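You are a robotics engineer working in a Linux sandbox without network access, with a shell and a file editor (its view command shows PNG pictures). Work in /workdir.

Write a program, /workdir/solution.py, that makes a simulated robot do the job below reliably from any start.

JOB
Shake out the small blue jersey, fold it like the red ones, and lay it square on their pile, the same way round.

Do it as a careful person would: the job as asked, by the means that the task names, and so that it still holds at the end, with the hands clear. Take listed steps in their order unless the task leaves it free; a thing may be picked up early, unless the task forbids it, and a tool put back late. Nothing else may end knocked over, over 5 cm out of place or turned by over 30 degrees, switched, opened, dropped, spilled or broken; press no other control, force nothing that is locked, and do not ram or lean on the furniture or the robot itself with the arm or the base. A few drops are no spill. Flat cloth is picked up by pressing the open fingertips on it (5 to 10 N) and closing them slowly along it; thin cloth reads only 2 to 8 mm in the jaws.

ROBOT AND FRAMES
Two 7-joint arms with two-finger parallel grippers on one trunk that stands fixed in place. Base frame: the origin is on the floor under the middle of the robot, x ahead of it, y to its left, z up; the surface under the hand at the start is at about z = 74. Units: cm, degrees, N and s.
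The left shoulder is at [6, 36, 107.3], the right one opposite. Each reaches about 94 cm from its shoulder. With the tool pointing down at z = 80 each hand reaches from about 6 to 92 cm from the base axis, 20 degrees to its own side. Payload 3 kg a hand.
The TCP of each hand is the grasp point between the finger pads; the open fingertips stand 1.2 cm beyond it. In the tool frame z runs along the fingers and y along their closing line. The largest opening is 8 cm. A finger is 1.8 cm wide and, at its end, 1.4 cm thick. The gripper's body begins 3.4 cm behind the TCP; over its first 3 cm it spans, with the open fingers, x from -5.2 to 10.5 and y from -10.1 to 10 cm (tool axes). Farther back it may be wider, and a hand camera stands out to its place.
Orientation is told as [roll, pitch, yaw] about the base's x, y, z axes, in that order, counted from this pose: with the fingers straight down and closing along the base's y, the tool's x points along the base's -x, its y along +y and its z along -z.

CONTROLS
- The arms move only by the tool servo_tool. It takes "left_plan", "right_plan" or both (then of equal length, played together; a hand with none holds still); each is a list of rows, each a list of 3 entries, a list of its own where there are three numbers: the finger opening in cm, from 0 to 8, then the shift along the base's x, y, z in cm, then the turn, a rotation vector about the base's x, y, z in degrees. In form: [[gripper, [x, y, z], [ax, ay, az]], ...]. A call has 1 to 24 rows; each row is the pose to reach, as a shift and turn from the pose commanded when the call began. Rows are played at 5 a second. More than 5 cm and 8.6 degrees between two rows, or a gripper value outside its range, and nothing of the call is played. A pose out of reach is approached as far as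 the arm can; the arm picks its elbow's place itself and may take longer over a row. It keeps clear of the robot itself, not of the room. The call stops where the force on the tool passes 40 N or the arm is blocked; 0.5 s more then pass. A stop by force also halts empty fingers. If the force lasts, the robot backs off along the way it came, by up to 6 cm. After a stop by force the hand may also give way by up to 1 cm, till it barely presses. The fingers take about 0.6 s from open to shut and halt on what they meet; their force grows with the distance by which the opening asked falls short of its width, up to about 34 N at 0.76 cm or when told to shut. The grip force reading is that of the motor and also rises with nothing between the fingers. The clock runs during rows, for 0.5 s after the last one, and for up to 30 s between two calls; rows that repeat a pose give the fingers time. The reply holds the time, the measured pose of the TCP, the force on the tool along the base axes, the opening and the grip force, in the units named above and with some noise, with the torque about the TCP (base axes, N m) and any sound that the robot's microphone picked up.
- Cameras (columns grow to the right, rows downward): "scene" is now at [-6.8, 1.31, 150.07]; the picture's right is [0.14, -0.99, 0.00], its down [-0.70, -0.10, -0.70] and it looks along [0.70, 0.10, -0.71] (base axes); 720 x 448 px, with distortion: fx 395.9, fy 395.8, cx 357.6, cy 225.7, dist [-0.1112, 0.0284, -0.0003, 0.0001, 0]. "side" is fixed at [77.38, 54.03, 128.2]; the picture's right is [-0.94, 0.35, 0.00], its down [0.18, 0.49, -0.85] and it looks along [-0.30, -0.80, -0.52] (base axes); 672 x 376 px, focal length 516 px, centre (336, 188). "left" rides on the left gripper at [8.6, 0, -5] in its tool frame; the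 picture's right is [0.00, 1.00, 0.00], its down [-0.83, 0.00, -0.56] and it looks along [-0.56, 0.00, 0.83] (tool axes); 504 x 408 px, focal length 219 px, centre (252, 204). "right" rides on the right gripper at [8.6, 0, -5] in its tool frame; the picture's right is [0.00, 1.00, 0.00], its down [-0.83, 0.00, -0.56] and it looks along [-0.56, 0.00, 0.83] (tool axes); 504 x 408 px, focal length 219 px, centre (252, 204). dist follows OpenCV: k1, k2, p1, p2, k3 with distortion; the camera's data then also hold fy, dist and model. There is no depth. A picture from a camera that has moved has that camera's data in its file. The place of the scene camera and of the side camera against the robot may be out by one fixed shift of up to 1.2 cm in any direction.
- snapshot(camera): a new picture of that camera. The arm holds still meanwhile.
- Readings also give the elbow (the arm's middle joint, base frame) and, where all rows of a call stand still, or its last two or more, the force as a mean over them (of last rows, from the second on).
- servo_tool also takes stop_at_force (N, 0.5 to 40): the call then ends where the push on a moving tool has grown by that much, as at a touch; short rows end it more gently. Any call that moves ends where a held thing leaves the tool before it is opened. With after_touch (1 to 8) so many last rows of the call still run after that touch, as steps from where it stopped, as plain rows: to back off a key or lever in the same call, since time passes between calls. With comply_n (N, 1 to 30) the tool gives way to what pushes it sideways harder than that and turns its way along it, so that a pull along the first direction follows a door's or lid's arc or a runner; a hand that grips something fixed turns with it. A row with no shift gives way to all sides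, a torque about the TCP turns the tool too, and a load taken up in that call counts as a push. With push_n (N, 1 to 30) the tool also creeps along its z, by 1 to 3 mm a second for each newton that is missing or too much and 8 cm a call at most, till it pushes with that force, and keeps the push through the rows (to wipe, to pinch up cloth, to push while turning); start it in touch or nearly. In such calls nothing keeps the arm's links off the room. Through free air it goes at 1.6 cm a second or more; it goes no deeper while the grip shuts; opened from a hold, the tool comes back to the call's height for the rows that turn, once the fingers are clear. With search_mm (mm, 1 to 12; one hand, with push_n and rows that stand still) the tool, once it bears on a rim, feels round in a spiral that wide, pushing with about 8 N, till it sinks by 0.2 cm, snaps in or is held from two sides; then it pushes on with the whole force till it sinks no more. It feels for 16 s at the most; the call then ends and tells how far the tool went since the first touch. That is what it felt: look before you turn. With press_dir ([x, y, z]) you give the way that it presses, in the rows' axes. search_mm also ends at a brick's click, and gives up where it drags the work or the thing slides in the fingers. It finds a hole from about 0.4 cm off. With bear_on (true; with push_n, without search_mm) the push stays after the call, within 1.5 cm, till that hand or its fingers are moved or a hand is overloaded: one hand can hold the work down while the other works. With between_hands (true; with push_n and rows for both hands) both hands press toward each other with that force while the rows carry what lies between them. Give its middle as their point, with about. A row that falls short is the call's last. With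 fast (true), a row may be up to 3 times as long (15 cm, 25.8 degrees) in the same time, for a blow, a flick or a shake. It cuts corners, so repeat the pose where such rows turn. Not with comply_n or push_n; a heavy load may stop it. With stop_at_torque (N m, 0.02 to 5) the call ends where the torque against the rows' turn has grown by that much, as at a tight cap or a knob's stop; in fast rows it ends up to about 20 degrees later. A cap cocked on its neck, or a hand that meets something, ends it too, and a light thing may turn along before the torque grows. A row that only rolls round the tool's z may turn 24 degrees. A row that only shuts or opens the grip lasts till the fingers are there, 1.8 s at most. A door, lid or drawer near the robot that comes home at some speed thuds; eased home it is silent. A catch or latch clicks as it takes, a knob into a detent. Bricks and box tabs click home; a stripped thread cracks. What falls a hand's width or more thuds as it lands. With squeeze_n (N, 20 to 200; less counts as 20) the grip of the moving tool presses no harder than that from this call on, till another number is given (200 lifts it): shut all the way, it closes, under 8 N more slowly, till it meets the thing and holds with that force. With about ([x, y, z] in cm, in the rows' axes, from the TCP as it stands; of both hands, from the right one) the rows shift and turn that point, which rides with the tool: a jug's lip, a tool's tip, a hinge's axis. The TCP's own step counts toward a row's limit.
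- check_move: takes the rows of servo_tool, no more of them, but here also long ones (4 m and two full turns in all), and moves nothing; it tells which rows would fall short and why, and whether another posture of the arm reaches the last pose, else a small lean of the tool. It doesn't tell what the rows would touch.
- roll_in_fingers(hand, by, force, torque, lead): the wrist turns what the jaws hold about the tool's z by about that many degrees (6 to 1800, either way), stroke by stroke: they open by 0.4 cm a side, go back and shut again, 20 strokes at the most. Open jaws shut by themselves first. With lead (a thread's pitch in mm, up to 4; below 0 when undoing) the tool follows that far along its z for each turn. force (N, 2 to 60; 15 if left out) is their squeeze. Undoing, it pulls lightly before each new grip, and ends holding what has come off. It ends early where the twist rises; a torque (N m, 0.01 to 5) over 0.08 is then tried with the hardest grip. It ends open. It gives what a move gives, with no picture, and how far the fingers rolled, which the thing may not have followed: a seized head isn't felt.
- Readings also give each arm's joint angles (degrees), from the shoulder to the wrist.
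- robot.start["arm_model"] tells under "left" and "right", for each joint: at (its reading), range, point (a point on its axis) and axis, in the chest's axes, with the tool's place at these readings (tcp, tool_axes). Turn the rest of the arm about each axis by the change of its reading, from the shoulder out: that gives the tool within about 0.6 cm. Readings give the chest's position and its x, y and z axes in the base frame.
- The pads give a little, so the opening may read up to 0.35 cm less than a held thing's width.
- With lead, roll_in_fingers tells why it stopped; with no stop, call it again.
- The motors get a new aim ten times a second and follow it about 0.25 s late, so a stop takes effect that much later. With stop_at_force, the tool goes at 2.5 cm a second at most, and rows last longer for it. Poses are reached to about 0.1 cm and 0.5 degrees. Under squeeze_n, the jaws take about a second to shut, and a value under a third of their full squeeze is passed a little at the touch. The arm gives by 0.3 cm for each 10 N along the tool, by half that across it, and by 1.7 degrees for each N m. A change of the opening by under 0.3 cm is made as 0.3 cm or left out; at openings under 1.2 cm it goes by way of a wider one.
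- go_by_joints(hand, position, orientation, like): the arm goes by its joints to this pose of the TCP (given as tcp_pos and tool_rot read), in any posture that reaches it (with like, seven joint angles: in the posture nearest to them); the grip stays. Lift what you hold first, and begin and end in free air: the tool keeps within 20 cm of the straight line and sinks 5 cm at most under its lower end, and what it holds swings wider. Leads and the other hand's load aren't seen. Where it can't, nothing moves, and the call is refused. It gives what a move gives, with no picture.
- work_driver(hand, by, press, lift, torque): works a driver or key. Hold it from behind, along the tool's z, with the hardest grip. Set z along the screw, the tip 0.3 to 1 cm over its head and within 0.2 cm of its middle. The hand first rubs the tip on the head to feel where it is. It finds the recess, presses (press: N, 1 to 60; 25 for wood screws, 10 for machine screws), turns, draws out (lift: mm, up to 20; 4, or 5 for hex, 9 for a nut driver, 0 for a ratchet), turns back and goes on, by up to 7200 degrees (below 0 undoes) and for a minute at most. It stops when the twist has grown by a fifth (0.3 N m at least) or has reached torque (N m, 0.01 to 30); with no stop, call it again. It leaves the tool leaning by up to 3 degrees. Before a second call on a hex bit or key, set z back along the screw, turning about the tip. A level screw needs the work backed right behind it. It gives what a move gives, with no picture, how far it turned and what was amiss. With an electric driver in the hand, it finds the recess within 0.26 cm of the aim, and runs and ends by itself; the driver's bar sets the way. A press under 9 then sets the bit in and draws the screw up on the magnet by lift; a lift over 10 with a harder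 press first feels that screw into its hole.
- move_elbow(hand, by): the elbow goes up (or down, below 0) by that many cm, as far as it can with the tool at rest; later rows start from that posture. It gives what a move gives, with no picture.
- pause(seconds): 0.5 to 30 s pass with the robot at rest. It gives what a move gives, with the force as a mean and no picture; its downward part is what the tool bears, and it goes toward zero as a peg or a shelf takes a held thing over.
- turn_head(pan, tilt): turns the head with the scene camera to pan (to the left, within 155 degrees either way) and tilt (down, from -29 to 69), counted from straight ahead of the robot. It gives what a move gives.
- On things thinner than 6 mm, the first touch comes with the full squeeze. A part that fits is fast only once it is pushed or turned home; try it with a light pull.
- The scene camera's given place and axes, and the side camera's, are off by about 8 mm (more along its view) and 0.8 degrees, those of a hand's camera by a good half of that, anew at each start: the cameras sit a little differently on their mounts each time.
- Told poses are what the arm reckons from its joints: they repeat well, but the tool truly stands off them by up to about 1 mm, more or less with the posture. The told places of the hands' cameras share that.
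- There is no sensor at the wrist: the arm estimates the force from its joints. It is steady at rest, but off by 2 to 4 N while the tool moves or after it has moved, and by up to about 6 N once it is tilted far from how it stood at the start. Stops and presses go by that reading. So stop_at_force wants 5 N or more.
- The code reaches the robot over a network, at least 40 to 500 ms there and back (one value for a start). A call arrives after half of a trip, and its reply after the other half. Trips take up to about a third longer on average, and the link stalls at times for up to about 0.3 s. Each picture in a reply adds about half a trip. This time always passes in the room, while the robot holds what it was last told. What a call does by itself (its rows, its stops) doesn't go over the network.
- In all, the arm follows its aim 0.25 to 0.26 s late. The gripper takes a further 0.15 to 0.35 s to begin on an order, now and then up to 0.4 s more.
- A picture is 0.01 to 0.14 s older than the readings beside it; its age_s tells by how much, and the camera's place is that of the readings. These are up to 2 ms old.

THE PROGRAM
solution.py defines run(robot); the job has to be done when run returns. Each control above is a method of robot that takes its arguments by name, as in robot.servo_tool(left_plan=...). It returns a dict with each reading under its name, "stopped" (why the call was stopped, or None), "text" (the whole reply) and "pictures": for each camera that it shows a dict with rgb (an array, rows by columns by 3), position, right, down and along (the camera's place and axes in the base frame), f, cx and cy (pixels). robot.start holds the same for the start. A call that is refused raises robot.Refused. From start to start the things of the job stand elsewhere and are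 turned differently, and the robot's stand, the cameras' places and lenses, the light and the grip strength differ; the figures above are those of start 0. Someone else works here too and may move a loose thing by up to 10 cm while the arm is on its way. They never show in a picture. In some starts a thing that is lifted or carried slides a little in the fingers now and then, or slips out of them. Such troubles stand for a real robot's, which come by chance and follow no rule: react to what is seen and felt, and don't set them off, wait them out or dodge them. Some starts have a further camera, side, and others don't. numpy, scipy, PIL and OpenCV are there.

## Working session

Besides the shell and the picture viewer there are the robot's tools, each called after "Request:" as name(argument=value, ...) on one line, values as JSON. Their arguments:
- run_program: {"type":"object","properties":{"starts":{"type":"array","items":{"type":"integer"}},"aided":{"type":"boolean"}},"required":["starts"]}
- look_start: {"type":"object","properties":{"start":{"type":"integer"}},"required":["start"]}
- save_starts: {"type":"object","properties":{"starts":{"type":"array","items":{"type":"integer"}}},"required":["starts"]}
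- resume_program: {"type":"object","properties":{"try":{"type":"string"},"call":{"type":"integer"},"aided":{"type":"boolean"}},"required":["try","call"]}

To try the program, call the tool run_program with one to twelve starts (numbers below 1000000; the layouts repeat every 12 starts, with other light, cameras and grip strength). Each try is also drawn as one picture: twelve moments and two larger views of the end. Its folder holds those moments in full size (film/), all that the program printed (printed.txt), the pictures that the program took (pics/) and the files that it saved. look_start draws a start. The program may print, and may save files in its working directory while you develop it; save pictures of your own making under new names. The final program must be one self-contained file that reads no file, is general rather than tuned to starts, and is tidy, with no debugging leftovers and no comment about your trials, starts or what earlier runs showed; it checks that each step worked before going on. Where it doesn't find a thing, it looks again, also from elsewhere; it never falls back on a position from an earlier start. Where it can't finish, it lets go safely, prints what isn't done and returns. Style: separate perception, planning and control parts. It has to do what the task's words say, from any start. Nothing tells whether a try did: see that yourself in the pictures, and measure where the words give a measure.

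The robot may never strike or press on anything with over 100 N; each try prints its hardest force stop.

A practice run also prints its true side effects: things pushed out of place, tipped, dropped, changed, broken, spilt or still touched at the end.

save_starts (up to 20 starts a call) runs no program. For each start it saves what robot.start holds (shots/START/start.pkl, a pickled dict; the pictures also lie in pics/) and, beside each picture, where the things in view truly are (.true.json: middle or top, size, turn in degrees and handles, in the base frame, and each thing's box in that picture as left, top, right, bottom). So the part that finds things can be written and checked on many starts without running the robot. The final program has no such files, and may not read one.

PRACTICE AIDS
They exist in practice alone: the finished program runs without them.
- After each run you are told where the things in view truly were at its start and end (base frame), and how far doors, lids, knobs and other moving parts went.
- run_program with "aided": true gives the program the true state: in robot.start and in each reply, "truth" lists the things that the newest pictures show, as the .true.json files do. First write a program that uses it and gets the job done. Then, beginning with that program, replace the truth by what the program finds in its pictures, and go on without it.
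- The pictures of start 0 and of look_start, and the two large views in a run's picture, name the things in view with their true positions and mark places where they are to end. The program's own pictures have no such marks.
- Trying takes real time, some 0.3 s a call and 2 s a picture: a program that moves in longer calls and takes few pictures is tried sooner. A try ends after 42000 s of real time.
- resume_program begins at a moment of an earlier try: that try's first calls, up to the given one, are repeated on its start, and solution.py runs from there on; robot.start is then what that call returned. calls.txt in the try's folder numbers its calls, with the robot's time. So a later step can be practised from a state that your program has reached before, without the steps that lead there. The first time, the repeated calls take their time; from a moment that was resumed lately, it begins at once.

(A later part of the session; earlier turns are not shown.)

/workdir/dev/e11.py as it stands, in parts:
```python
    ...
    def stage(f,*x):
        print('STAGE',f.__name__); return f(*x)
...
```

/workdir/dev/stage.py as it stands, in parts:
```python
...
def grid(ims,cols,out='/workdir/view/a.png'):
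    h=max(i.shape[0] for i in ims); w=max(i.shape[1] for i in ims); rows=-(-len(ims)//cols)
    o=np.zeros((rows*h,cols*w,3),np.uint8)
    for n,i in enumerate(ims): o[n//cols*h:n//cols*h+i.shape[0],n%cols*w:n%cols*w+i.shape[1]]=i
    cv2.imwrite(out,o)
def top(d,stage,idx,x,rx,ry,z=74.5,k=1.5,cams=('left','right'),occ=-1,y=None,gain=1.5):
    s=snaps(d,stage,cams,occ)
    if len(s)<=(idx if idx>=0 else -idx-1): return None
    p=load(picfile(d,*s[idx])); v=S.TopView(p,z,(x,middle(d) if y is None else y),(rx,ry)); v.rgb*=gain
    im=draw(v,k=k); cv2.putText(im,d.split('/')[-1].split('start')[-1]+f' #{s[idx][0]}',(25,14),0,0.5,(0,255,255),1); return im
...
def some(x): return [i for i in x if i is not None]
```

```bash
cd /workdir; python3 dev/mock.py 36 >/dev/null; awk '/STAGE see_flat/,/STAGE fetch_pile/' /tmp/mock/log.txt | grep -v "snap\|      w" | sed 's/F\[[^]]*\]//g; s/J\[[^]]*\] E\[[^]]*\]//g; s/ g0.[0-9]//g; s/ r=[0-9]*//' | cut -c1-170 | head -120
```

```text
STAGE see_flat 
  #42 t=75.2 n=8 L [ 52.   38.9 106. ] [  0.   0. -90.]  w3.0  R [ 56.6   2.9 111.4] [   0.   20. -180.]  w8.0  
  -> watch <(29078, 2)>
  -> see_flat <(28892, 2)>
  body Body(collar=array([46.8,  2.9]), down=array([ 1., -0.]), length=np.float64(35.1792141140712)) 
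  L [21.  20.2 19.4 18.6 17.8 17.  14.4 13.8 13.6 13.6 13.4 13.2 13.  13.  12.8 12.6]
  R [21.  20.2 19.4 18.6 17.8 17.  14.4 13.8 13.6 13.6 13.4 13.2 13.  13.  12.8 12.6]
  -> lay_flat <(28892, 2)>
STAGE tuck right <(28892, 2)> 8.5 
  #45 t=77.4 n=2 L [ 52.   38.9 106. ] [  0.   0. -90.]  w3.0  
  #46 t=79.2 n=5 R [75.3 -8.6 84.5] [  0.   0. 180.]  w3.0  
  #47 t=80.5 n=2 R [75.3 -8.6 77.2] [  0.   0. 180.]  w3.0  
  #48 t=82.1 n=4 R [75.3 -8.6 75.3] [  0.   0. 180.]  w3.0  touch
  #49 t=83.4 n=2 R [75.3 -8.6 75.3] [  0.   0. 180.]  w0.5  
  #50 t=85.2 n=5 R [75.3 -2.3 76.4] [  0.   0. 180.]  w0.5  
  #52 t=87.4 n=4 R [75.3 -0.8 83.5] [  0.   0. 180.]  w2.5  
  -> tuck True
  tucked right
STAGE tuck left <(28892, 2)> 8.5 
  #53 t=89.4 n=6 R [ 52.  -27.1 106. ] [ 0.  0. 90.]  w2.5  
  #54 t=91.5 n=6 L [75.3 14.4 84.5] [  0.   0. 180.]  w3.0  
  #55 t=92.7 n=2 L [75.3 14.4 77.2] [  0.   0. 180.]  w3.0  
  #56 t=94.4 n=4 L [75.3 14.4 75.3] [  0.   0. 180.]  w3.0  touch
  #57 t=95.6 n=2 L [75.3 14.4 75.3] [  0.   0. 180.]  w0.5  
  #58 t=97.5 n=5 L [75.3  8.1 76.4] [  0.   0. 180.]  w0.5  
  #60 t=99.6 n=4 L [75.3  6.6 83.5] [  0.   0. 180.]  w2.5  
  -> tuck True
  tucked left
STAGE see_back 
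  #61 t=101.9 n=7 L [ 52.   38.9 106. ] [  0.   0. -90.]  w2.5  R [ 57.4   2.9 108.4] [   0.   20. -180.]  w8.0  
  -> see_back <(28457, 2)>
  body Body(collar=array([46.8,  2.9]), down=array([ 1., -0.]), length=np.float64(34.973203830156)) 
  L [20.8 20.  19.2 18.4 17.6 16.8 14.2 13.6 13.6 13.4 13.2 13.  13.  12.8 12.6 12.6]
  R [20.8 20.  19.2 18.4 17.6 16.8 14.4 13.8 13.6 13.4 13.2 13.2 13.  12.8 12.8 12.6]
STAGE fold_sleeve left End(tip=array([39.8, 25. ]), inward=array([ 0.9, -0.4])) 8.5 
  #63 t=104.4 n=6 R [ 52.  -27.1 106. ] [ 0. -0. 90.]  w8.0  
  #64 t=106.3 n=5 L [42.1 23.9 84.5] [  0.   0. -25.]  w3.5  
  #65 t=107.5 n=2 L [42.1 23.9 77.2] [  0.   0. -25.]  w3.5  
  #66 t=109.2 n=4 L [42.1 23.9 75.3] [  0.   0. -25.]  w3.5  touch
  #67 t=110.4 n=2 L [42.1 23.9 75.3] [  0.   0. -25.]  w0.5  
  #68 t=114.1 n=14 L [67.4 32.4 82.5] [   0.    0. -125.]  w0.5  
  #70 t=118.2 n=14 L [66.8 -5.1 81.5] [  0.   0. 155.]  w0.5  
  #72 t=120.0 n=2 L [66.8 -7.1 79.5] [  0.   0. 155.]  w0.5  
  -> watch <(21597, 2)>
  #75 t=122.2 n=2 L [ 66.8 -10.   79.5] [  0.   0. 155.]  w0.5  
  -> watch <(21597, 2)>
  #78 t=124.3 n=1 L [ 66.8 -12.1  79.5] [  0.   0. 155.]  w0.5  
  -> watch <(21597, 2)>
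  -> draw_in 15.0
  drawn across 15.0
  #81 t=126.7 n=3 L [72.6 -8.5 79.5] [  1.   4. 155.]  w0.5  
  -> watch <(21597, 2)>
  -> draw_in 26.0
  drawn aslant 26.0
  #84 t=129.2 n=3 L [76.1 -1.4 77.1] [  0.   3. 160.]  w0.5  
  #86 t=131.1 n=3 L [76.1 -1.4 84.1] [  0.   3. 160.]  w4.0  
STAGE see_back 
  #87 t=133.4 n=7 L [ 52.   38.9 106. ] [  0.   0. -90.]  w4.0  R [ 57.5   2.9 108.4] [   0.   20. -180.]  w8.0  
  -> see_back <(21461, 2)>
  body Body(collar=array([46.9,  2.9]), down=array([ 1., -0.]), length=np.float64(34.97528072243278)) 
  L [ 8.6  8.8  9.2  9.4  9.6 10.  10.2 10.4 10.8 11.  11.2 11.6 11.8 11.4 10.6  9.8]
  R [20.8 20.  19.2 18.4 17.6 16.8 13.2 12.2 11.6 10.8 10.2  9.4  8.8  8.6  8.6  8.8]
STAGE tuck left <(21461, 2)> 8.5 
  #89 t=135.9 n=6 R [ 52.  -27.1 106. ] [ 0.  0. 90.]  w8.0  
  #90 t=138.0 n=6 L [75.1 13.  84.5] [  0.   0. 180.]  w3.0  
  #91 t=139.2 n=2 L [75.1 13.  77.2] [  0.   0. 180.]  w3.0  
  #92 t=140.9 n=4 L [75.1 13.  75.3] [  0.   0. 180.]  w3.0  touch
  #93 t=142.1 n=2 L [75.1 13.  75.3] [  0.   0. 180.]  w0.5  
  #94 t=143.8 n=4 L [75.1  9.4 76.4] [  0.   0. 180.]  w0.5  
  #96 t=145.9 n=4 L [75.1  7.9 83.5] [  0.   0. 180.]  w2.5  
  -> tuck True
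  tucked left
STAGE see_back 
  #97 t=148.0 n=6 L [ 52.   38.9 106. ] [  0.   0. -90.]  w2.5  R [ 57.5   2.9 108.4] [   0.   20. -180.]  w8.0  
  -> see_back <(21381, 2)>
  body Body(collar=array([46.9,  2.9]), down=array([ 1., -0.]), length=np.float64(34.773589984820354)) 
  L [ 8.6  8.8  9.2  9.4  9.6 10.  10.2 10.4 10.8 11.  11.2 11.6 11.8 11.4 10.6  9.8]
  R [20.8 20.  19.2 18.4 17.6 16.8 13.2 12.2 11.6 10.8 10.2  9.4  8.8  8.6  8.6  8.8]
STAGE fold_sleeve right End(tip=array([ 39.8, -19.2]), inward=array([0.9, 0.4])) 8.5 
  #99 t=149.7 n=2 L [ 52.   38.9 106. ] [  0.   0. -90.]  w2.5  
  #100 t=152.4 n=9 R [ 42.1 -18.1  84.5] [ 0.  0. 24.]  w3.5  
  #101 t=153.6 n=2 R [ 42.1 -18.1  77.2] [ 0.  0. 24.]  w3.5  
  #102 t=155.3 n=4 R [ 42.1 -18.1  75.3] [ 0.  0. 24.]  w3.5  touch
  #103 t=156.5 n=2 R [ 42.1 -18.1  75.3] [ 0.  0. 24.]  w0.5  
  #104 t=160.2 n=14 R [ 67.3 -26.6  82.5] [  0.   0. 125.]  w0.5  
  #106 t=164.3 n=14 R [66.9 10.9 81.5] [   0.    0. -155.]  w0.5  
  #108 t=166.1 n=2 R [66.9 12.9 79.5] [   0.    0. -155.]  w0.5  
  -> watch <(14981, 2)>
  -> draw_in 10.0
  drawn across 10.0
  #111 t=168.5 n=3 R [72.7 14.3 79.5] [  -3.   15. -156.]  w0.5  
  -> watch <(14981, 2)>
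  -> draw_in 26.0
  drawn aslant 26.0
  #114 t=171.0 n=3 R [76.2  7.2 77.1] [  -2.   12. -160.]  w0.5  
  #116 t=172.9 n=3 R [76.2  7.2 84.1] [  -2.   12. -160.]  w4.0  
STAGE see_back 
  #117 t=174.8 n=5 L [ 52.   38.9 106. ] [  0.   0. -90.]  w2.5  R [ 57.5   2.9 108.4] [  -0.   20. -180.]  w8.0  
  -> see_back <(14837, 2)>
  body Body(collar=array([46.9,  2.9]), down=array([ 1., -0.]), length=np.float64(34.777651707545694)) 
  L [8.4 8.4 8.4 8.4 8.4 8.4 8.4 8.4 8.4 8.4 8.4 8.4 8.4 8.4 8.6 8.9]
  R [8.4 8.4 8.4 8.4 8.4 8.4 8.4 8.4 8.4 8.4 8.4 8.4 8.4 8.6 8.6 8.7]
STAGE tuck right <(14837, 2)> 8.5 
  -> tuck False
STAGE fold_in_half <(14837, 2)> 
  #119 t=177.3 n=6 L [49.1  7.7 85. ] [  0. -13. -90.]  w3.2  R [49.1 -1.9 85. ] [  0. -13.  90.]  w3.2  
  #120 t=178.6 n=2 L [49.1  7.7 77.7] [ -0. -13. -90.]  w3.2  R [49.1 -1.9 77.7] [  0. -13.  90.]  w3.2  
  #121 t=180.4 n=5 L [49.1  7.7 75.3] [ -0. -13. -90.]  w3.2  touch
  #122 t=182.3 n=5 R [49.1 -1.9 75.3] [  0. -13.  90.]  w3.2  touch
  #123 t=183.5 n=2 L [49.1  7.7 75.3] [ -0. -13. -90.]  w0.5  R [49.1 -1.9 75.3] [  0. -13.  90.]  w0.5  
  #124 t=188.0 n=18 L [77.5  7.7 77.3] [ -0. -13. -90.]  w0.5  R [77.5 -1.9 77.3] [  0. -13.  90.]  w0.5  
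  #126 t=190.7 n=7 L [82.5  7.7 84.5] [  5. -15. -91.]  w2.5  R [82.5 -1.9 84.5] [-11. -18.  92.]  w2.5  
STAGE see_packet [73.   2.9] 
  #127 t=193.0 n=7 L [ 52.   38.9 106. ] [  0.   0. -90.]  w2.5  R [ 66.6   2.9 100.4] [  0.  20. 180.]  w8.0  
  -> see_packet ['<view>', '<(400, 500)>']
  see_packet [73.   2.9] [18.4 18.4] 0.0 fill 0.98 jut 0.0 print 72 [ 9.7 15.1] [0.1 0. ] 0 over 
JUDGE None
STAGE fetch_pile Box(centre=array([73. ,  2.9]), size=array([18.4, 18.4]), yaw=0.0) 
```

```bash
cd /workdir; rm -rf keep/src020; cp -r src keep/src020
```

```text
(no output)
```

Request:
run_program(starts=[36,37,38,39,40,41,42,43,44,45,46,47], aided=true)

```text
start 36: the program ran to its end; ended at 293 s after 170 calls; force stops 0; side effects: none; picture: runs/021_start36/film.png
truly, at the start (base frame, cm): small blue jersey middle [69.5, 1.0, 76.2], its own corners (two of the hem, then the upper outer ends) [[63.6, -0.8, 74.2], [62.0, 4.6, 74.2], [71.2, 4.2, 75.4], [76.9, 1.1, 75.7]], the middle of its top edge [68.2, 13.1, 74.2], 20% lying open; folded red jersey middle [67.5, -40.6, 77.8], turned -89.0 degrees; folded red jersey middle [67.0, -41.0, 75.3], turned -91.0 degrees; hall light switch middle [55.0, -59.6, 110.9], turned to 50.0 degrees (shut 0.0, open 50.0)
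truly, at the end (base frame, cm): small blue jersey middle [66.4, -39.6, 80.7], its own corners (two of the hem, then the upper outer ends) [[71.9, -44.1, 81.4], [73.6, -34.2, 80.0], [65.9, -45.1, 80.6], [71.4, -35.5, 80.8]], the middle of its top edge [75.5, -39.4, 79.7], 22% lying open; hall light switch middle [55.0, -59.6, 110.9], turned to 50.0 degrees (shut 0.0, open 50.0); folded red jersey middle [68.3, -40.0, 77.8], turned -88.0 degrees; folded red jersey middle [68.1, -40.2, 75.3], turned -90.0 degrees
truly, parts that move: hall light switch turns from 0 (shut) to 50 (open) degrees: 50 at the start, 50 to 50 on the way, 50 at the end

start 37: the program ran to its end; ended at 333 s after 180 calls; force stops 0; side effects: none; picture: runs/021_start37/film.png
truly, at the start (base frame, cm): small blue jersey middle [63.2, 9.1, 76.2], its own corners (two of the hem, then the upper outer ends) [[57.1, 10.0, 74.2], [58.0, 15.6, 74.2], [66.1, 11.2, 75.4], [69.9, 5.9, 75.7]], the middle of its top edge [67.2, 20.6, 74.2], 20% lying open; folded red jersey middle [62.5, -35.6, 77.8], turned -89.0 degrees; folded red jersey middle [62.0, -36.0, 75.3], turned -91.0 degrees
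truly, at the end (base frame, cm): small blue jersey middle [61.3, -34.2, 80.7], its own corners (two of the hem, then the upper outer ends) [[67.1, -40.6, 80.9], [68.2, -29.4, 80.5], [59.3, -43.2, 80.5], [65.6, -32.6, 79.9]], the middle of its top edge [70.0, -34.8, 79.7], 21% lying open; folded red jersey middle [63.0, -34.7, 77.8], turned -89.0 degrees; hall light switch middle [50.0, -54.6, 110.9], turned to 50.0 degrees (shut 0.0, open 50.0); folded red jersey middle [62.9, -35.0, 75.3], turned -91.0 degrees
truly, parts that move: hall light switch turns from 0 (shut) to 50 (open) degrees: 50 at the start, 50 to 50 on the way, 50 at the end

start 38: the program ran to its end; ended at 333 s after 164 calls; force stops 0; side effects: none; picture: runs/021_start38/film.png
truly, at the start (base frame, cm): small blue jersey middle [64.5, -6.6, 76.2], its own corners (two of the hem, then the upper outer ends) [[58.3, -6.2, 74.2], [58.6, -0.7, 74.2], [67.2, -4.2, 75.4], [71.5, -9.1, 75.7]], the middle of its top edge [67.4, 5.2, 74.2], 20% lying open; folded red jersey middle [67.5, -50.6, 77.8], turned -89.0 degrees; folded red jersey middle [67.0, -51.0, 75.3], turned -91.0 degrees
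truly, at the end (base frame, cm): small blue jersey middle [66.5, -51.3, 80.5], its own corners (two of the hem, then the upper outer ends) [[72.5, -59.7, 76.6], [71.7, -47.3, 80.4], [68.9, -55.1, 81.0], [66.4, -49.7, 80.4]], the middle of its top edge [73.4, -49.1, 80.0], 24% lying open; folded red jersey middle [68.7, -50.4, 77.8], turned -88.0 degrees; folded red jersey middle [68.6, -50.7, 75.3], turned -90.0 degrees
truly, parts that move: hall light switch turns from 0 (shut) to 50 (open) degrees: 50 at the start, 50 to 50 on the way, 50 at the end

start 39: the program ran to its end; ended at 353 s after 167 calls; force stops 0; side effects: none; picture: runs/021_start39/film.png
truly, at the start (base frame, cm): small blue jersey middle [68.1, -4.0, 76.2], its own corners (two of the hem, then the upper outer ends) [[62.0, -4.6, 74.2], [61.6, 1.0, 74.2], [70.5, -1.3, 75.4], [75.4, -5.5, 75.7]], the middle of its top edge [69.4, 8.1, 74.2], 20% lying open; folded red jersey middle [67.5, -40.6, 77.8], turned -89.0 degrees; folded red jersey middle [67.0, -41.0, 75.3], turned -91.0 degrees; hall light switch middle [55.0, -59.6, 110.9], turned to 50.0 degrees (shut 0.0, open 50.0)
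truly, at the end (base frame, cm): small blue jersey middle [68.0, -39.7, 80.7], its own corners (two of the hem, then the upper outer ends) [[76.3, -46.5, 81.1], [77.1, -33.8, 80.3], [72.7, -42.4, 80.1], [68.2, -34.1, 80.0]], the middle of its top edge [76.2, -38.1, 80.2], 22% lying open; hall light switch middle [55.0, -59.6, 110.9], turned to 50.0 degrees (shut 0.0, open 50.0); folded red jersey middle [68.9, -39.7, 77.8], turned -88.0 degrees; folded red jersey middle [68.8, -39.8, 75.3], turned -90.0 degrees
truly, parts that move: hall light switch turns from 0 (shut) to 50 (open) degrees: 50 at the start, 50 to 50 on the way, 50 at the end

start 40: the program ran to its end; ended at 353 s after 182 calls; force stops 0; side effects: none; picture: runs/021_start40/film.png
truly, at the start (base frame, cm): small blue jersey middle [72.6, -5.1, 76.2], its own corners (two of the hem, then the upper outer ends) [[66.5, -6.1, 74.2], [65.6, -0.6, 74.2], [74.7, -2.1, 75.4], [80.0, -5.9, 75.7]], the middle of its top edge [72.9, 7.1, 74.2], 20% lying open; hall light switch middle [60.0, -59.6, 110.9], turned to 50.0 degrees (shut 0.0, open 50.0); folded red jersey middle [72.5, -40.6, 77.8], turned -89.0 degrees; folded red jersey middle [72.0, -41.0, 75.3], turned -91.0 degrees
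truly, at the end (base frame, cm): small blue jersey middle [71.9, -40.4, 80.5], its own corners (two of the hem, then the upper outer ends) [[81.3, -46.7, 79.8], [78.8, -37.2, 81.0], [71.9, -48.2, 80.1], [74.8, -37.0, 81.3]], the middle of its top edge [79.7, -39.9, 80.0], 23% lying open; hall light switch middle [60.0, -59.6, 110.9], turned to 50.0 degrees (shut 0.0, open 50.0); folded red jersey middle [71.4, -40.3, 77.8], turned -88.0 degrees; folded red jersey middle [73.2, -40.7, 75.3], turned -90.0 degrees
truly, parts that move: hall light switch turns from 0 (shut) to 50 (open) degrees: 50 at the start, 50 to 50 on the way, 50 at the end

start 41: the program ran to its end; ended at 362 s after 191 calls; force stops 0; side effects: none; picture: runs/021_start41/film.png
truly, at the start (base frame, cm): small blue jersey middle [76.5, -13.6, 76.2], its own corners (two of the hem, then the upper outer ends) [[70.3, -13.0, 74.2], [70.9, -7.5, 74.2], [79.3, -11.4, 75.4], [83.3, -16.5, 75.7]], the middle of its top edge [79.9, -2.0, 74.2], 20% lying open; folded red jersey middle [72.5, -50.6, 77.8], turned -89.0 degrees
truly, at the end (base frame, cm): small blue jersey middle [62.2, 23.4, 76.8], its own corners (two of the hem, then the upper outer ends) [[62.9, 19.5, 74.3], [64.7, 27.4, 76.2], [67.8, 25.1, 74.1], [66.1, 28.1, 77.6]], the middle of its top edge [67.1, 27.8, 75.6], 16% lying open; folded red jersey middle [74.0, -49.3, 77.8], turned -88.0 degrees; folded red jersey middle [73.7, -49.9, 75.3], turned -90.0 degrees
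truly, parts that move: hall light switch turns from 0 (shut) to 50 (open) degrees: 50 at the start, 50 to 50 on the way, 50 at the end

start 42: the program ran to its end; ended at 332 s after 174 calls; force stops 0; side effects: none; picture: runs/021_start42/film.png
truly, at the start (base frame, cm): small blue jersey middle [71.1, 1.9, 76.2], its own corners (two of the hem, then the upper outer ends) [[65.3, 3.9, 74.2], [67.2, 9.2, 74.2], [74.4, 3.5, 75.4], [77.1, -2.5, 75.7]], the middle of its top edge [77.2, 12.4, 74.2], 20% lying open; folded red jersey middle [67.5, -35.6, 77.8], turned -89.0 degrees; folded red jersey middle [67.0, -36.0, 75.3], turned -91.0 degrees; hall light switch middle [55.0, -54.6, 110.9], turned to 50.0 degrees (shut 0.0, open 50.0)
truly, at the end (base frame, cm): small blue jersey middle [65.2, -34.2, 80.7], its own corners (two of the hem, then the upper outer ends) [[73.8, -38.2, 80.8], [72.7, -28.0, 80.1], [69.0, -37.0, 80.8], [67.1, -28.8, 80.8]], the middle of its top edge [74.3, -33.8, 79.8], 22% lying open; hall light switch middle [55.0, -54.6, 110.9], turned to 50.0 degrees (shut 0.0, open 50.0); folded red jersey middle [66.9, -34.2, 77.8], turned -88.0 degrees; folded red jersey middle [66.7, -34.5, 75.3], turned -90.0 degrees
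truly, parts that move: hall light switch turns from 0 (shut) to 50 (open) degrees: 50 at the start, 50 to 50 on the way, 50 at the end

start 43: the program ran to its end; ended at 296 s after 164 calls; force stops 0; side effects: none; picture: runs/021_start43/film.png
truly, at the start (base frame, cm): small blue jersey middle [69.5, 3.6, 76.2], its own corners (two of the hem, then the upper outer ends) [[63.7, 5.8, 74.2], [65.7, 11.0, 74.2], [72.8, 5.1, 75.4], [75.4, -0.9, 75.7]], the middle of its top edge [75.9, 14.0, 74.2], 20% lying open; folded red jersey middle [67.5, -40.6, 77.8], turned -89.0 degrees; folded red jersey middle [67.0, -41.0, 75.3], turned -91.0 degrees; hall light switch middle [55.0, -59.6, 110.9], turned to 50.0 degrees (shut 0.0, open 50.0)
truly, at the end (base frame, cm): small blue jersey middle [67.2, -41.4, 80.7], its own corners (two of the hem, then the upper outer ends) [[75.1, -48.2, 79.5], [73.4, -35.8, 80.4], [67.6, -49.7, 80.3], [70.7, -38.0, 81.7]], the middle of its top edge [77.4, -41.2, 79.7], 22% lying open; hall light switch middle [55.0, -59.6, 110.9], turned to 50.0 degrees (shut 0.0, open 50.0); folded red jersey middle [68.3, -41.3, 77.8], turned -89.0 degrees; folded red jersey middle [68.1, -41.6, 75.3], turned -91.0 degrees
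truly, parts that move: hall light switch turns from 0 (shut) to 50 (open) degrees: 50 at the start, 50 to 50 on the way, 50 at the end

start 44: the program ran to its end; ended at 321 s after 175 calls; force stops 0; side effects: none; picture: runs/021_start44/film.png
truly, at the start (base frame, cm): small blue jersey middle [70.9, -9.1, 76.2], its own corners (two of the hem, then the upper outer ends) [[64.7, -9.5, 74.2], [64.4, -3.9, 74.2], [73.3, -6.4, 75.4], [78.1, -10.8, 75.7]], the middle of its top edge [72.4, 2.9, 74.2], 20% lying open; folded red jersey middle [67.5, -50.6, 77.8], turned -89.0 degrees; hall light switch middle [55.0, -69.6, 110.9], turned to 50.0 degrees (shut 0.0, open 50.0); folded red jersey middle [67.0, -51.0, 75.3], turned -91.0 degrees
truly, at the end (base frame, cm): small blue jersey middle [67.2, -50.1, 80.7], its own corners (two of the hem, then the upper outer ends) [[75.5, -56.0, 80.8], [74.2, -44.7, 80.4], [68.6, -52.5, 79.7], [70.2, -45.3, 81.3]], the middle of its top edge [75.5, -50.0, 79.7], 22% lying open; folded red jersey middle [69.0, -50.3, 77.8], turned -89.0 degrees; hall light switch middle [55.0, -69.6, 110.9], turned to 50.0 degrees (shut 0.0, open 50.0); folded red jersey middle [68.8, -50.5, 75.3], turned -91.0 degrees
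truly, parts that move: hall light switch turns from 0 (shut) to 50 (open) degrees: 50 at the start, 50 to 50 on the way, 50 at the end

start 45: the program ran to its end; ended at 132 s after 70 calls; force stops 0; side effects: none; picture: runs/021_start45/film.png
truly, at the start (base frame, cm): small blue jersey middle [66.6, 2.4, 76.2], its own corners (two of the hem, then the upper outer ends) [[60.9, 4.8, 74.2], [63.0, 9.9, 74.2], [70.0, 3.9, 75.4], [72.5, -2.2, 75.7]], the middle of its top edge [73.2, 12.7, 74.2], 20% lying open; folded red jersey middle [62.5, -35.6, 77.8], turned -89.0 degrees; folded red jersey middle [62.0, -36.0, 75.3], turned -91.0 degrees
truly, at the end (base frame, cm): small blue jersey middle [48.4, 8.2, 74.8], its own corners (two of the hem, then the upper outer ends) [[36.6, 42.1, 74.2], [39.9, -24.7, 74.2], [55.1, -9.4, 74.1], [57.1, 23.2, 74.2]], the middle of its top edge [60.8, 6.7, 74.2], 54% lying open
truly, parts that move: hall light switch turns from 0 (shut) to 50 (open) degrees: 50 at the start, 50 to 50 on the way, 50 at the end
solution.py:238: RuntimeWarning: Mean of empty slice.
  inward = unit(near.mean(axis=0) - tip)
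  ret = um.true_divide(

start 46: the program ran to its end; ended at 302 s after 179 calls; force stops 0; side effects: none; picture: runs/021_start46/film.png
truly, at the start (base frame, cm): small blue jersey middle [65.7, 4.0, 76.2], its own corners (two of the hem, then the upper outer ends) [[59.7, 5.2, 74.2], [60.9, 10.7, 74.2], [68.8, 5.9, 75.4], [72.3, 0.4, 75.7]], the middle of its top edge [70.5, 15.2, 74.2], 19% lying open; folded red jersey middle [67.5, -40.6, 77.8], turned -89.0 degrees; folded red jersey middle [67.0, -41.0, 75.3], turned -91.0 degrees
truly, at the end (base frame, cm): small blue jersey middle [66.4, -39.4, 80.6], its own corners (two of the hem, then the upper outer ends) [[77.3, -42.4, 80.5], [73.0, -35.0, 80.9], [69.3, -44.2, 80.5], [66.1, -38.1, 80.5]], the middle of its top edge [73.1, -40.0, 79.9], 23% lying open; hall light switch middle [55.0, -59.6, 110.9], turned to 50.0 degrees (shut 0.0, open 50.0); folded red jersey middle [69.4, -39.7, 77.8], turned -89.0 degrees; folded red jersey middle [69.5, -40.0, 75.3], turned -92.0 degrees
truly, parts that move: hall light switch turns from 0 (shut) to 50 (open) degrees: 50 at the start, 50 to 50 on the way, 50 at the end

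start 47: the program ran to its end; ended at 315 s after 164 calls; force stops 0; side effects: none; picture: runs/021_start47/film.png
truly, at the start (base frame, cm): small blue jersey middle [76.1, -5.9, 76.2], its own corners (two of the hem, then the upper outer ends) [[69.9, -5.4, 74.2], [70.5, 0.2, 74.2], [78.9, -3.6, 75.4], [83.0, -8.7, 75.7]], the middle of its top edge [79.5, 5.7, 74.2], 19% lying open; hall light switch middle [60.0, -69.6, 110.9], turned to 50.0 degrees (shut 0.0, open 50.0); folded red jersey middle [72.5, -50.6, 77.8], turned -89.0 degrees
truly, at the end (base frame, cm): small blue jersey middle [72.5, -50.9, 80.7], its own corners (two of the hem, then the upper outer ends) [[77.9, -60.2, 79.4], [80.2, -46.6, 80.7], [75.3, -55.5, 81.1], [76.7, -46.7, 80.9]], the middle of its top edge [82.0, -50.3, 80.2], 21% lying open; hall light switch middle [60.0, -69.6, 110.9], turned to 50.0 degrees (shut 0.0, open 50.0); folded red jersey middle [73.5, -50.6, 77.8], turned -89.0 degrees; folded red jersey middle [73.4, -50.9, 75.3], turned -91.0 degrees
truly, parts that move: hall light switch turns from 0 (shut) to 50 (open) degrees: 50 at the start, 50 to 50 on the way, 50 at the end
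```

```bash
cd /workdir; mkdir -p keep/021; for k in $(seq 36 47); do cp -r runs/021_start$k keep/021/$k; done; for k in $(seq 36 47); do echo "=== $k"; head -1 keep/021/$k/log.txt; grep "drawn\|tucked\|Setback\|see_packet \[[0-9. -]*\] \[\|see_stack \[[0-9. -]*\] \[\|JUDGE\|Done\|done\|Error" keep/021/$k/log.txt | grep -v "STAGE\|->" | tr '\n' ';' | sed 's/;  see_/\n  see_/g; s/;Setb/\nSetb/g'; echo; done
```

```text
=== 36
36 {'tuck': 6.7, 'fold': 8.0, 'spread': 29.5, 'short': 1.3, 'exit': (2.5, 1.8, 2.2), 'rise': 8.0, 'slant': 35.0, 'ease': 0.5}
  tucked right;  tucked left;  drawn across 15.0;  drawn aslant 26.0;  drawn across 11.0;  drawn aslant 26.0
  see_packet [73.   4.5] [17.  18.9] 0.8 fill 0.9 jut 1.6 print 84 [10.1 15.6] [-1.3  0.6] -2 over ;JUDGE a part of the jersey sticks out
  see_packet [72.9  4.5] [17.  18.8] 0.8 fill 0.91 jut 1.6 print 85 [10.1 15.8] [-1.3  0.4] -2 over 
  see_stack [44.3  5.6] [16.8 18.6] 0.0 fill 0.92 jut 0.8 print 83 [ 9.7 15.6] [-1.5  0.1] 0 over [-0.4  0.2 -1.   0.8];JUDGE None
  see_stack [ 68.1 -39.1] [16.8 18.7] 0.8 fill 0.91 jut 0.8 print 78 [ 9.7 15.6] [-1.4  0.1] 0 over [-1.2 -0.3 -0.2  1.4];Done.;
=== 37
37 {'tuck': 6.7, 'fold': 8.0, 'spread': 27.0, 'short': 2.0, 'exit': (1.3, 1.3, 1.1), 'rise': 10.0, 'slant': 35.0, 'ease': 0.5}
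  tucked right;  tucked left;  drawn across 12.3;  drawn aslant 26.0;  drawn across 11.5;  drawn aslant 26.0
  see_packet [76.   7.6] [16.9 18.3] 8.6 fill 0.87 jut 1.2 print 64 [ 8.3 16.2] [-2.9  0.5] -9 over ;JUDGE the jersey's collar is not in the middle
  see_packet [76.1  7.6] [17.  18.2] 9.5 fill 0.87 jut 1.4 print 65 [ 8.5 16. ] [-3.1  0.5] -9 over 
  see_stack [46.1  4.2] [16.6 18.3] 7.1 fill 0.89 jut 1.0 print 78 [ 9.5 15.3] [-1.8  0.4] -4 over [-0.5  0.2 -0.9  0.8];JUDGE None
  see_stack [ 62.6 -34.5] [16.6 18.4] 0.0 fill 0.89 jut 1.0 print 78 [ 9.6 15.5] [-1.9  0.5] -6 over [-0.6 -0.7  0.3  2.6];Done.;
=== 38
38 {'tuck': 8.2, 'fold': 8.0, 'spread': 29.5, 'short': 2.7, 'exit': (1.4, 2.0, 2.0), 'rise': 8.0, 'slant': 35.0, 'ease': 0.5}
  tucked right;  tucked left;  drawn across 12.0;  drawn aslant 26.0;  drawn across 10.0;  drawn aslant 26.0
  see_packet [70.8 -0.2] [16.  18.7] -2.1 fill 0.88 jut 1.7 print 59 [ 9.8 15.7] [-3.7 -0.5] 8 over ;JUDGE a part of the jersey sticks out
  see_packet [70.8 -0.2] [16.  18.8] -2.2 fill 0.86 jut 1.7 print 60 [ 9.9 15.6] [-3.6 -0.5] 8 over 
  see_stack [43.4  0.6] [17.8 18.4] -3.0 fill 0.89 jut 0.9 print 68 [ 9.7 15.5] [-4.2  0.2] 13 over [-0.4  1.   0.2 -0. ];JUDGE the jersey's collar is not in the middle
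  see_stack [ 68.4 -51.1] [17.6 18.3] 0.0 fill 0.9 jut 0.8 print 65 [ 9.7 15.4] [-4.2  0.3] 14 over [-1.7  0.8  1.4  0.2];Done.;
=== 39
39 {'tuck': 8.2, 'fold': 8.0, 'spread': 27.0, 'short': 2.0, 'exit': (2.5, 1.8, 2.2), 'rise': 10.0, 'slant': 35.0, 'ease': 0.5}
  tucked right;  tucked left;  drawn across 13.2;  drawn aslant 26.0;  drawn across 10.0;  drawn aslant 26.0
  see_packet [72.2  4.6] [17.  18.4] 0.0 fill 0.86 jut 1.2 print 68 [10.1 15.4] [-2.4 -0.5] 6 over ;JUDGE the jersey is not folded square
  see_packet [72.1  4.5] [17.  18.6] 0.0 fill 0.87 jut 1.4 print 76 [10.1 16.2] [-2.3 -0.1] 6 over 
  see_stack [44.8  6. ] [17.3 18.6] 0.0 fill 0.91 jut 0.8 print 73 [ 9.8 15. ] [-2.4  0. ] 8 over [-0.5  0.1 -0.4  0.8];JUDGE None
  see_stack [ 69.5 -38.5] [17.2 18.5] 2.5 fill 0.92 jut 0.8 print 70 [ 9.8 15. ] [-2.4  0.1] 7 over [-1.7 -0.7  1.   1.8];Done.;
=== 40
40 {'tuck': 6.7, 'fold': 8.0, 'spread': 29.5, 'short': 2.7, 'exit': (1.3, 1.3, 1.1), 'rise': 8.0, 'slant': 29.0, 'ease': 0.5}
  tucked right;  tucked left;  drawn across 14.4;  drawn aslant 29.0;  drawn across 12.9;  drawn aslant 26.0
  see_packet [76.5  2.9] [17.3 19.1] 2.6 fill 0.88 jut 1.2 print 79 [ 9.4 16.8] [-2.7 -0.2] 1 over ;JUDGE None
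  see_packet [76.5  2.9] [17.5 19.1] 2.5 fill 0.88 jut 1.3 print 81 [ 9.7 16.6] [-3.  -0.2] 0 over 
  see_stack [47.   1.8] [17.2 19. ] -0.8 fill 0.92 jut 1.2 print 84 [ 9.8 15.8] [-2.8  0.4] 3 over [-0.   1.  -0.7  0.3];JUDGE None
  see_stack [ 72.5 -40.5] [17.  19.2] 0.0 fill 0.92 jut 1.2 print 80 [ 9.7 15.9] [-2.8  0.4] 2 over [-0.9  0.8  0.1  0.7];Done.;
=== 41
41 {'tuck': 6.7, 'fold': 8.0, 'spread': 27.0, 'short': 1.3, 'exit': (1.4, 2.0, 2.0), 'rise': 10.0, 'slant': 29.0, 'ease': 0.5}
  tucked right;  tucked left;  drawn across 15.0;  drawn aslant 26.5;  drawn across 10.0;  drawn aslant 26.0
  see_packet [75.1  2.5] [16.1 18.6] -9.2 fill 0.94 jut 0.7 print 61 [10.3 14.1] [-0.6  0.4] 0 over ;JUDGE the jersey's front is not smooth
Setback: the pile does not go where it is pushed.;Not done: the jersey is not folded on the pile in its place, as the pile does not go where it is pushed.;
=== 42
42 {'tuck': 8.2, 'fold': 8.0, 'spread': 29.5, 'short': 2.7, 'exit': (2.5, 1.8, 2.2), 'rise': 10.0, 'slant': 29.0, 'ease': 0.5}
  tucked right;  tucked left;  drawn across 13.9;  drawn aslant 26.8;  drawn across 10.6;  drawn aslant 26.0
  see_packet [75.5  9.2] [16.7 18.6] 11.3 fill 0.92 jut 1.0 print 77 [ 9.8 16.3] [-1.5 -0.4] -4 over ;JUDGE None
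  see_packet [75.4  9.2] [16.8 18.7] 11.3 fill 0.92 jut 1.1 print 76 [ 9.8 16.1] [-1.7 -0.5] -4 over 
  see_stack [46.   4.4] [16.5 18.5] 7.8 fill 0.93 jut 0.8 print 78 [ 9.7 15.1] [-1.4 -0.1] 5 over [-0.2  0.2 -1.2  0.6];JUDGE None
  see_stack [ 67.1 -33.8] [16.6 18.6] 0.0 fill 0.93 jut 0.7 print 76 [ 9.8 15.3] [-1.6  0. ] 3 over [ 1.1 -1.4 -1.2  3.2];Done.;
=== 43
43 {'tuck': 8.2, 'fold': 8.0, 'spread': 27.0, 'short': 1.3, 'exit': (1.3, 1.3, 1.1), 'rise': 8.0, 'slant': 29.0, 'ease': 0.5}
  tucked right;  tucked left;  drawn across 11.1;  drawn aslant 26.0;  drawn across 11.5;  drawn aslant 26.0
  see_packet [76.7  1.8] [16.4 19.2] 0.0 fill 0.91 jut 1.0 print 71 [ 9.  16.6] [-0.8 -1.1] -9 over ;JUDGE the jersey's collar is not in the middle
  see_packet [76.6  1.7] [16.5 19.2] -0.8 fill 0.9 jut 1.1 print 73 [ 9.2 16.8] [-1.1 -1.1] -8 over 
  see_stack [50.   2.1] [17.2 19. ] 0.0 fill 0.91 jut 0.6 print 78 [ 9.4 15.6] [-1.  -0.3] -3 over [-1.   0.8  0.   0.6];JUDGE None
  see_stack [ 69.4 -41.9] [17.1 19.1] 1.2 fill 0.91 jut 0.8 print 75 [ 9.4 15.6] [-1.1 -0.2] -3 over [-1.8  1.4  0.6 -0.2];Done.;
=== 44
44 {'tuck': 6.7, 'fold': 7.6, 'spread': 29.5, 'short': 2.0, 'exit': (1.4, 2.0, 2.0), 'rise': 10.0, 'slant': 35.0, 'ease': 0.5}
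  tucked right;  tucked left;  drawn across 13.9;  drawn aslant 26.0;  drawn across 13.5;  drawn aslant 26.0
  see_packet [72.2 -1.2] [18.  18.4] 0.0 fill 0.9 jut 1.4 print 91 [10.  16.9] [-2.9 -0.8] -2 over ;JUDGE None
  see_packet [72.3 -1.2] [18.2 18.4] 0.0 fill 0.89 jut 1.6 print 90 [10.2 16.8] [-2.9 -0.9] -2 over 
  see_stack [43.4 -0.2] [17.3 18.5] -1.6 fill 0.92 jut 1.2 print 80 [ 9.6 15.8] [-2.9 -0.5] -2 over [ 0.1  0.6 -0.8  0.4];JUDGE None
  see_stack [ 68.7 -49.9] [17.4 18.6] 0.0 fill 0.91 jut 1.0 print 76 [ 9.6 15.8] [-2.9 -0.3] -2 over [-1.3  0.3  0.5  0.8];Done.;
=== 45
45 {'tuck': 6.7, 'fold': 7.6, 'spread': 27.0, 'short': 2.0, 'exit': (2.5, 1.8, 2.2), 'rise': 8.0, 'slant': 29.0, 'ease': 0.5}
Setback: the hem does not lie straight.;IndexError: index -1 is out of bounds for axis 0 with size 0;
=== 46
46 {'tuck': 8.2, 'fold': 7.6, 'spread': 29.5, 'short': 2.0, 'exit': (1.3, 1.3, 1.1), 'rise': 10.0, 'slant': 29.0, 'ease': 0.5}
  tucked right;  tucked left;  drawn across 12.0;  drawn aslant 29.0;  drawn across 15.0;  drawn aslant 26.0
  see_packet [77.6  1.7] [17.4 18.7] -8.3 fill 0.89 jut 1.0 print 81 [ 9.6 16.6] [-3.2 -0.1] 0 over ;JUDGE None
  see_packet [78.1  1.8] [17.2 18.9] -9.7 fill 0.84 jut 1.3 print 65 [ 9.6 16.4] [-3.9 -0.4] 0 over 
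  see_stack [48.7  6.1] [17.9 18.6] -8.0 fill 0.85 jut 1.5 print 72 [ 9.4 16.3] [-3.6  0.4] 1 over [ 1.1  0.8 -0.7  0.4];JUDGE the jersey is not folded square
  see_stack [ 67.5 -40. ] [18.  18.5] 0.9 fill 0.85 jut 1.6 print 66 [ 9.3 16.4] [-3.6  0.4] -1 over [0.5 0.4 1.1 1.1];Done.;
=== 47
47 {'tuck': 8.2, 'fold': 7.6, 'spread': 27.0, 'short': 2.0, 'exit': (1.4, 2.0, 2.0), 'rise': 8.0, 'slant': 35.0, 'ease': 0.5}
  tucked right;  tucked left;  drawn across 10.9;  drawn aslant 26.0;  drawn across 11.8;  drawn aslant 26.0
  see_packet [73.9 -0.3] [16.4 18.1] 1.4 fill 0.92 jut 0.8 print 76 [ 9.1 17. ] [-1.4 -0.3] -1 over ;JUDGE None
  see_packet [73.9 -0.3] [16.3 18.1] 0.9 fill 0.93 jut 1.1 print 77 [ 9.2 17. ] [-1.4 -0.2] -1 over 
  see_stack [46.5 -0.6] [16.8 18.1] -2.8 fill 0.92 jut 0.6 print 81 [ 9.5 16.3] [-1.4  0.3] -1 over [-0.8  0.6 -0.2 -0.2];JUDGE None
  see_stack [ 74.2 -50.9] [16.8 18.2] -2.6 fill 0.93 jut 0.8 print 80 [ 9.6 16.3] [-1.4  0.4] -1 over [-1.8  0.6  0.8 -0.2];Done.;
```

```bash
cd /workdir; cat > /tmp/a.py <<'E'
exec(open('/workdir/dev/stage.py').read())
ks=[36,37,38,39,40,41,42,43,44,46,47]
ims=[]
for k in ks:
    d=f'/workdir/keep/021/{k}'
    ims.append(top(d,'see_back',0,63,21,15,z=74.8,k=2,gain=1.15))
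grid(some(ims),6)
ims=[]
C={0:(67.5,-40.6),3:(67.5,-40.6),7:(67.5,-40.6),10:(67.5,-40.6),1:(62.5,-35.6),9:(62.5,-35.6),2:(67.5,-50.6),8:(67.5,-50.6),4:(72.5,-40.6),6:(67.5,-35.6),5:(72.5,-50.6),11:(72.5,-50.6)}
for k in ks:
    d=f'/workdir/keep/021/{k}'
    ims.append(top(d,'see_packet',0,74,14,15,z=75.6,k=2,gain=1.15,occ=0))
ims.append(np.zeros((10,10,3),np.uint8))
for k in ks:
    d=f'/workdir/keep/021/{k}'; c=C[k%12]
    ims.append(top(d,'see_stack',0,c[0],14,15,z=81,k=2,y=c[1],gain=1.15) if k!=41 else np.zeros((10,10,3),np.uint8))
grid(some(ims),6,'/workdir/view/b.png')
E
python3 /tmp/a.py
```

```text
(no output)
```

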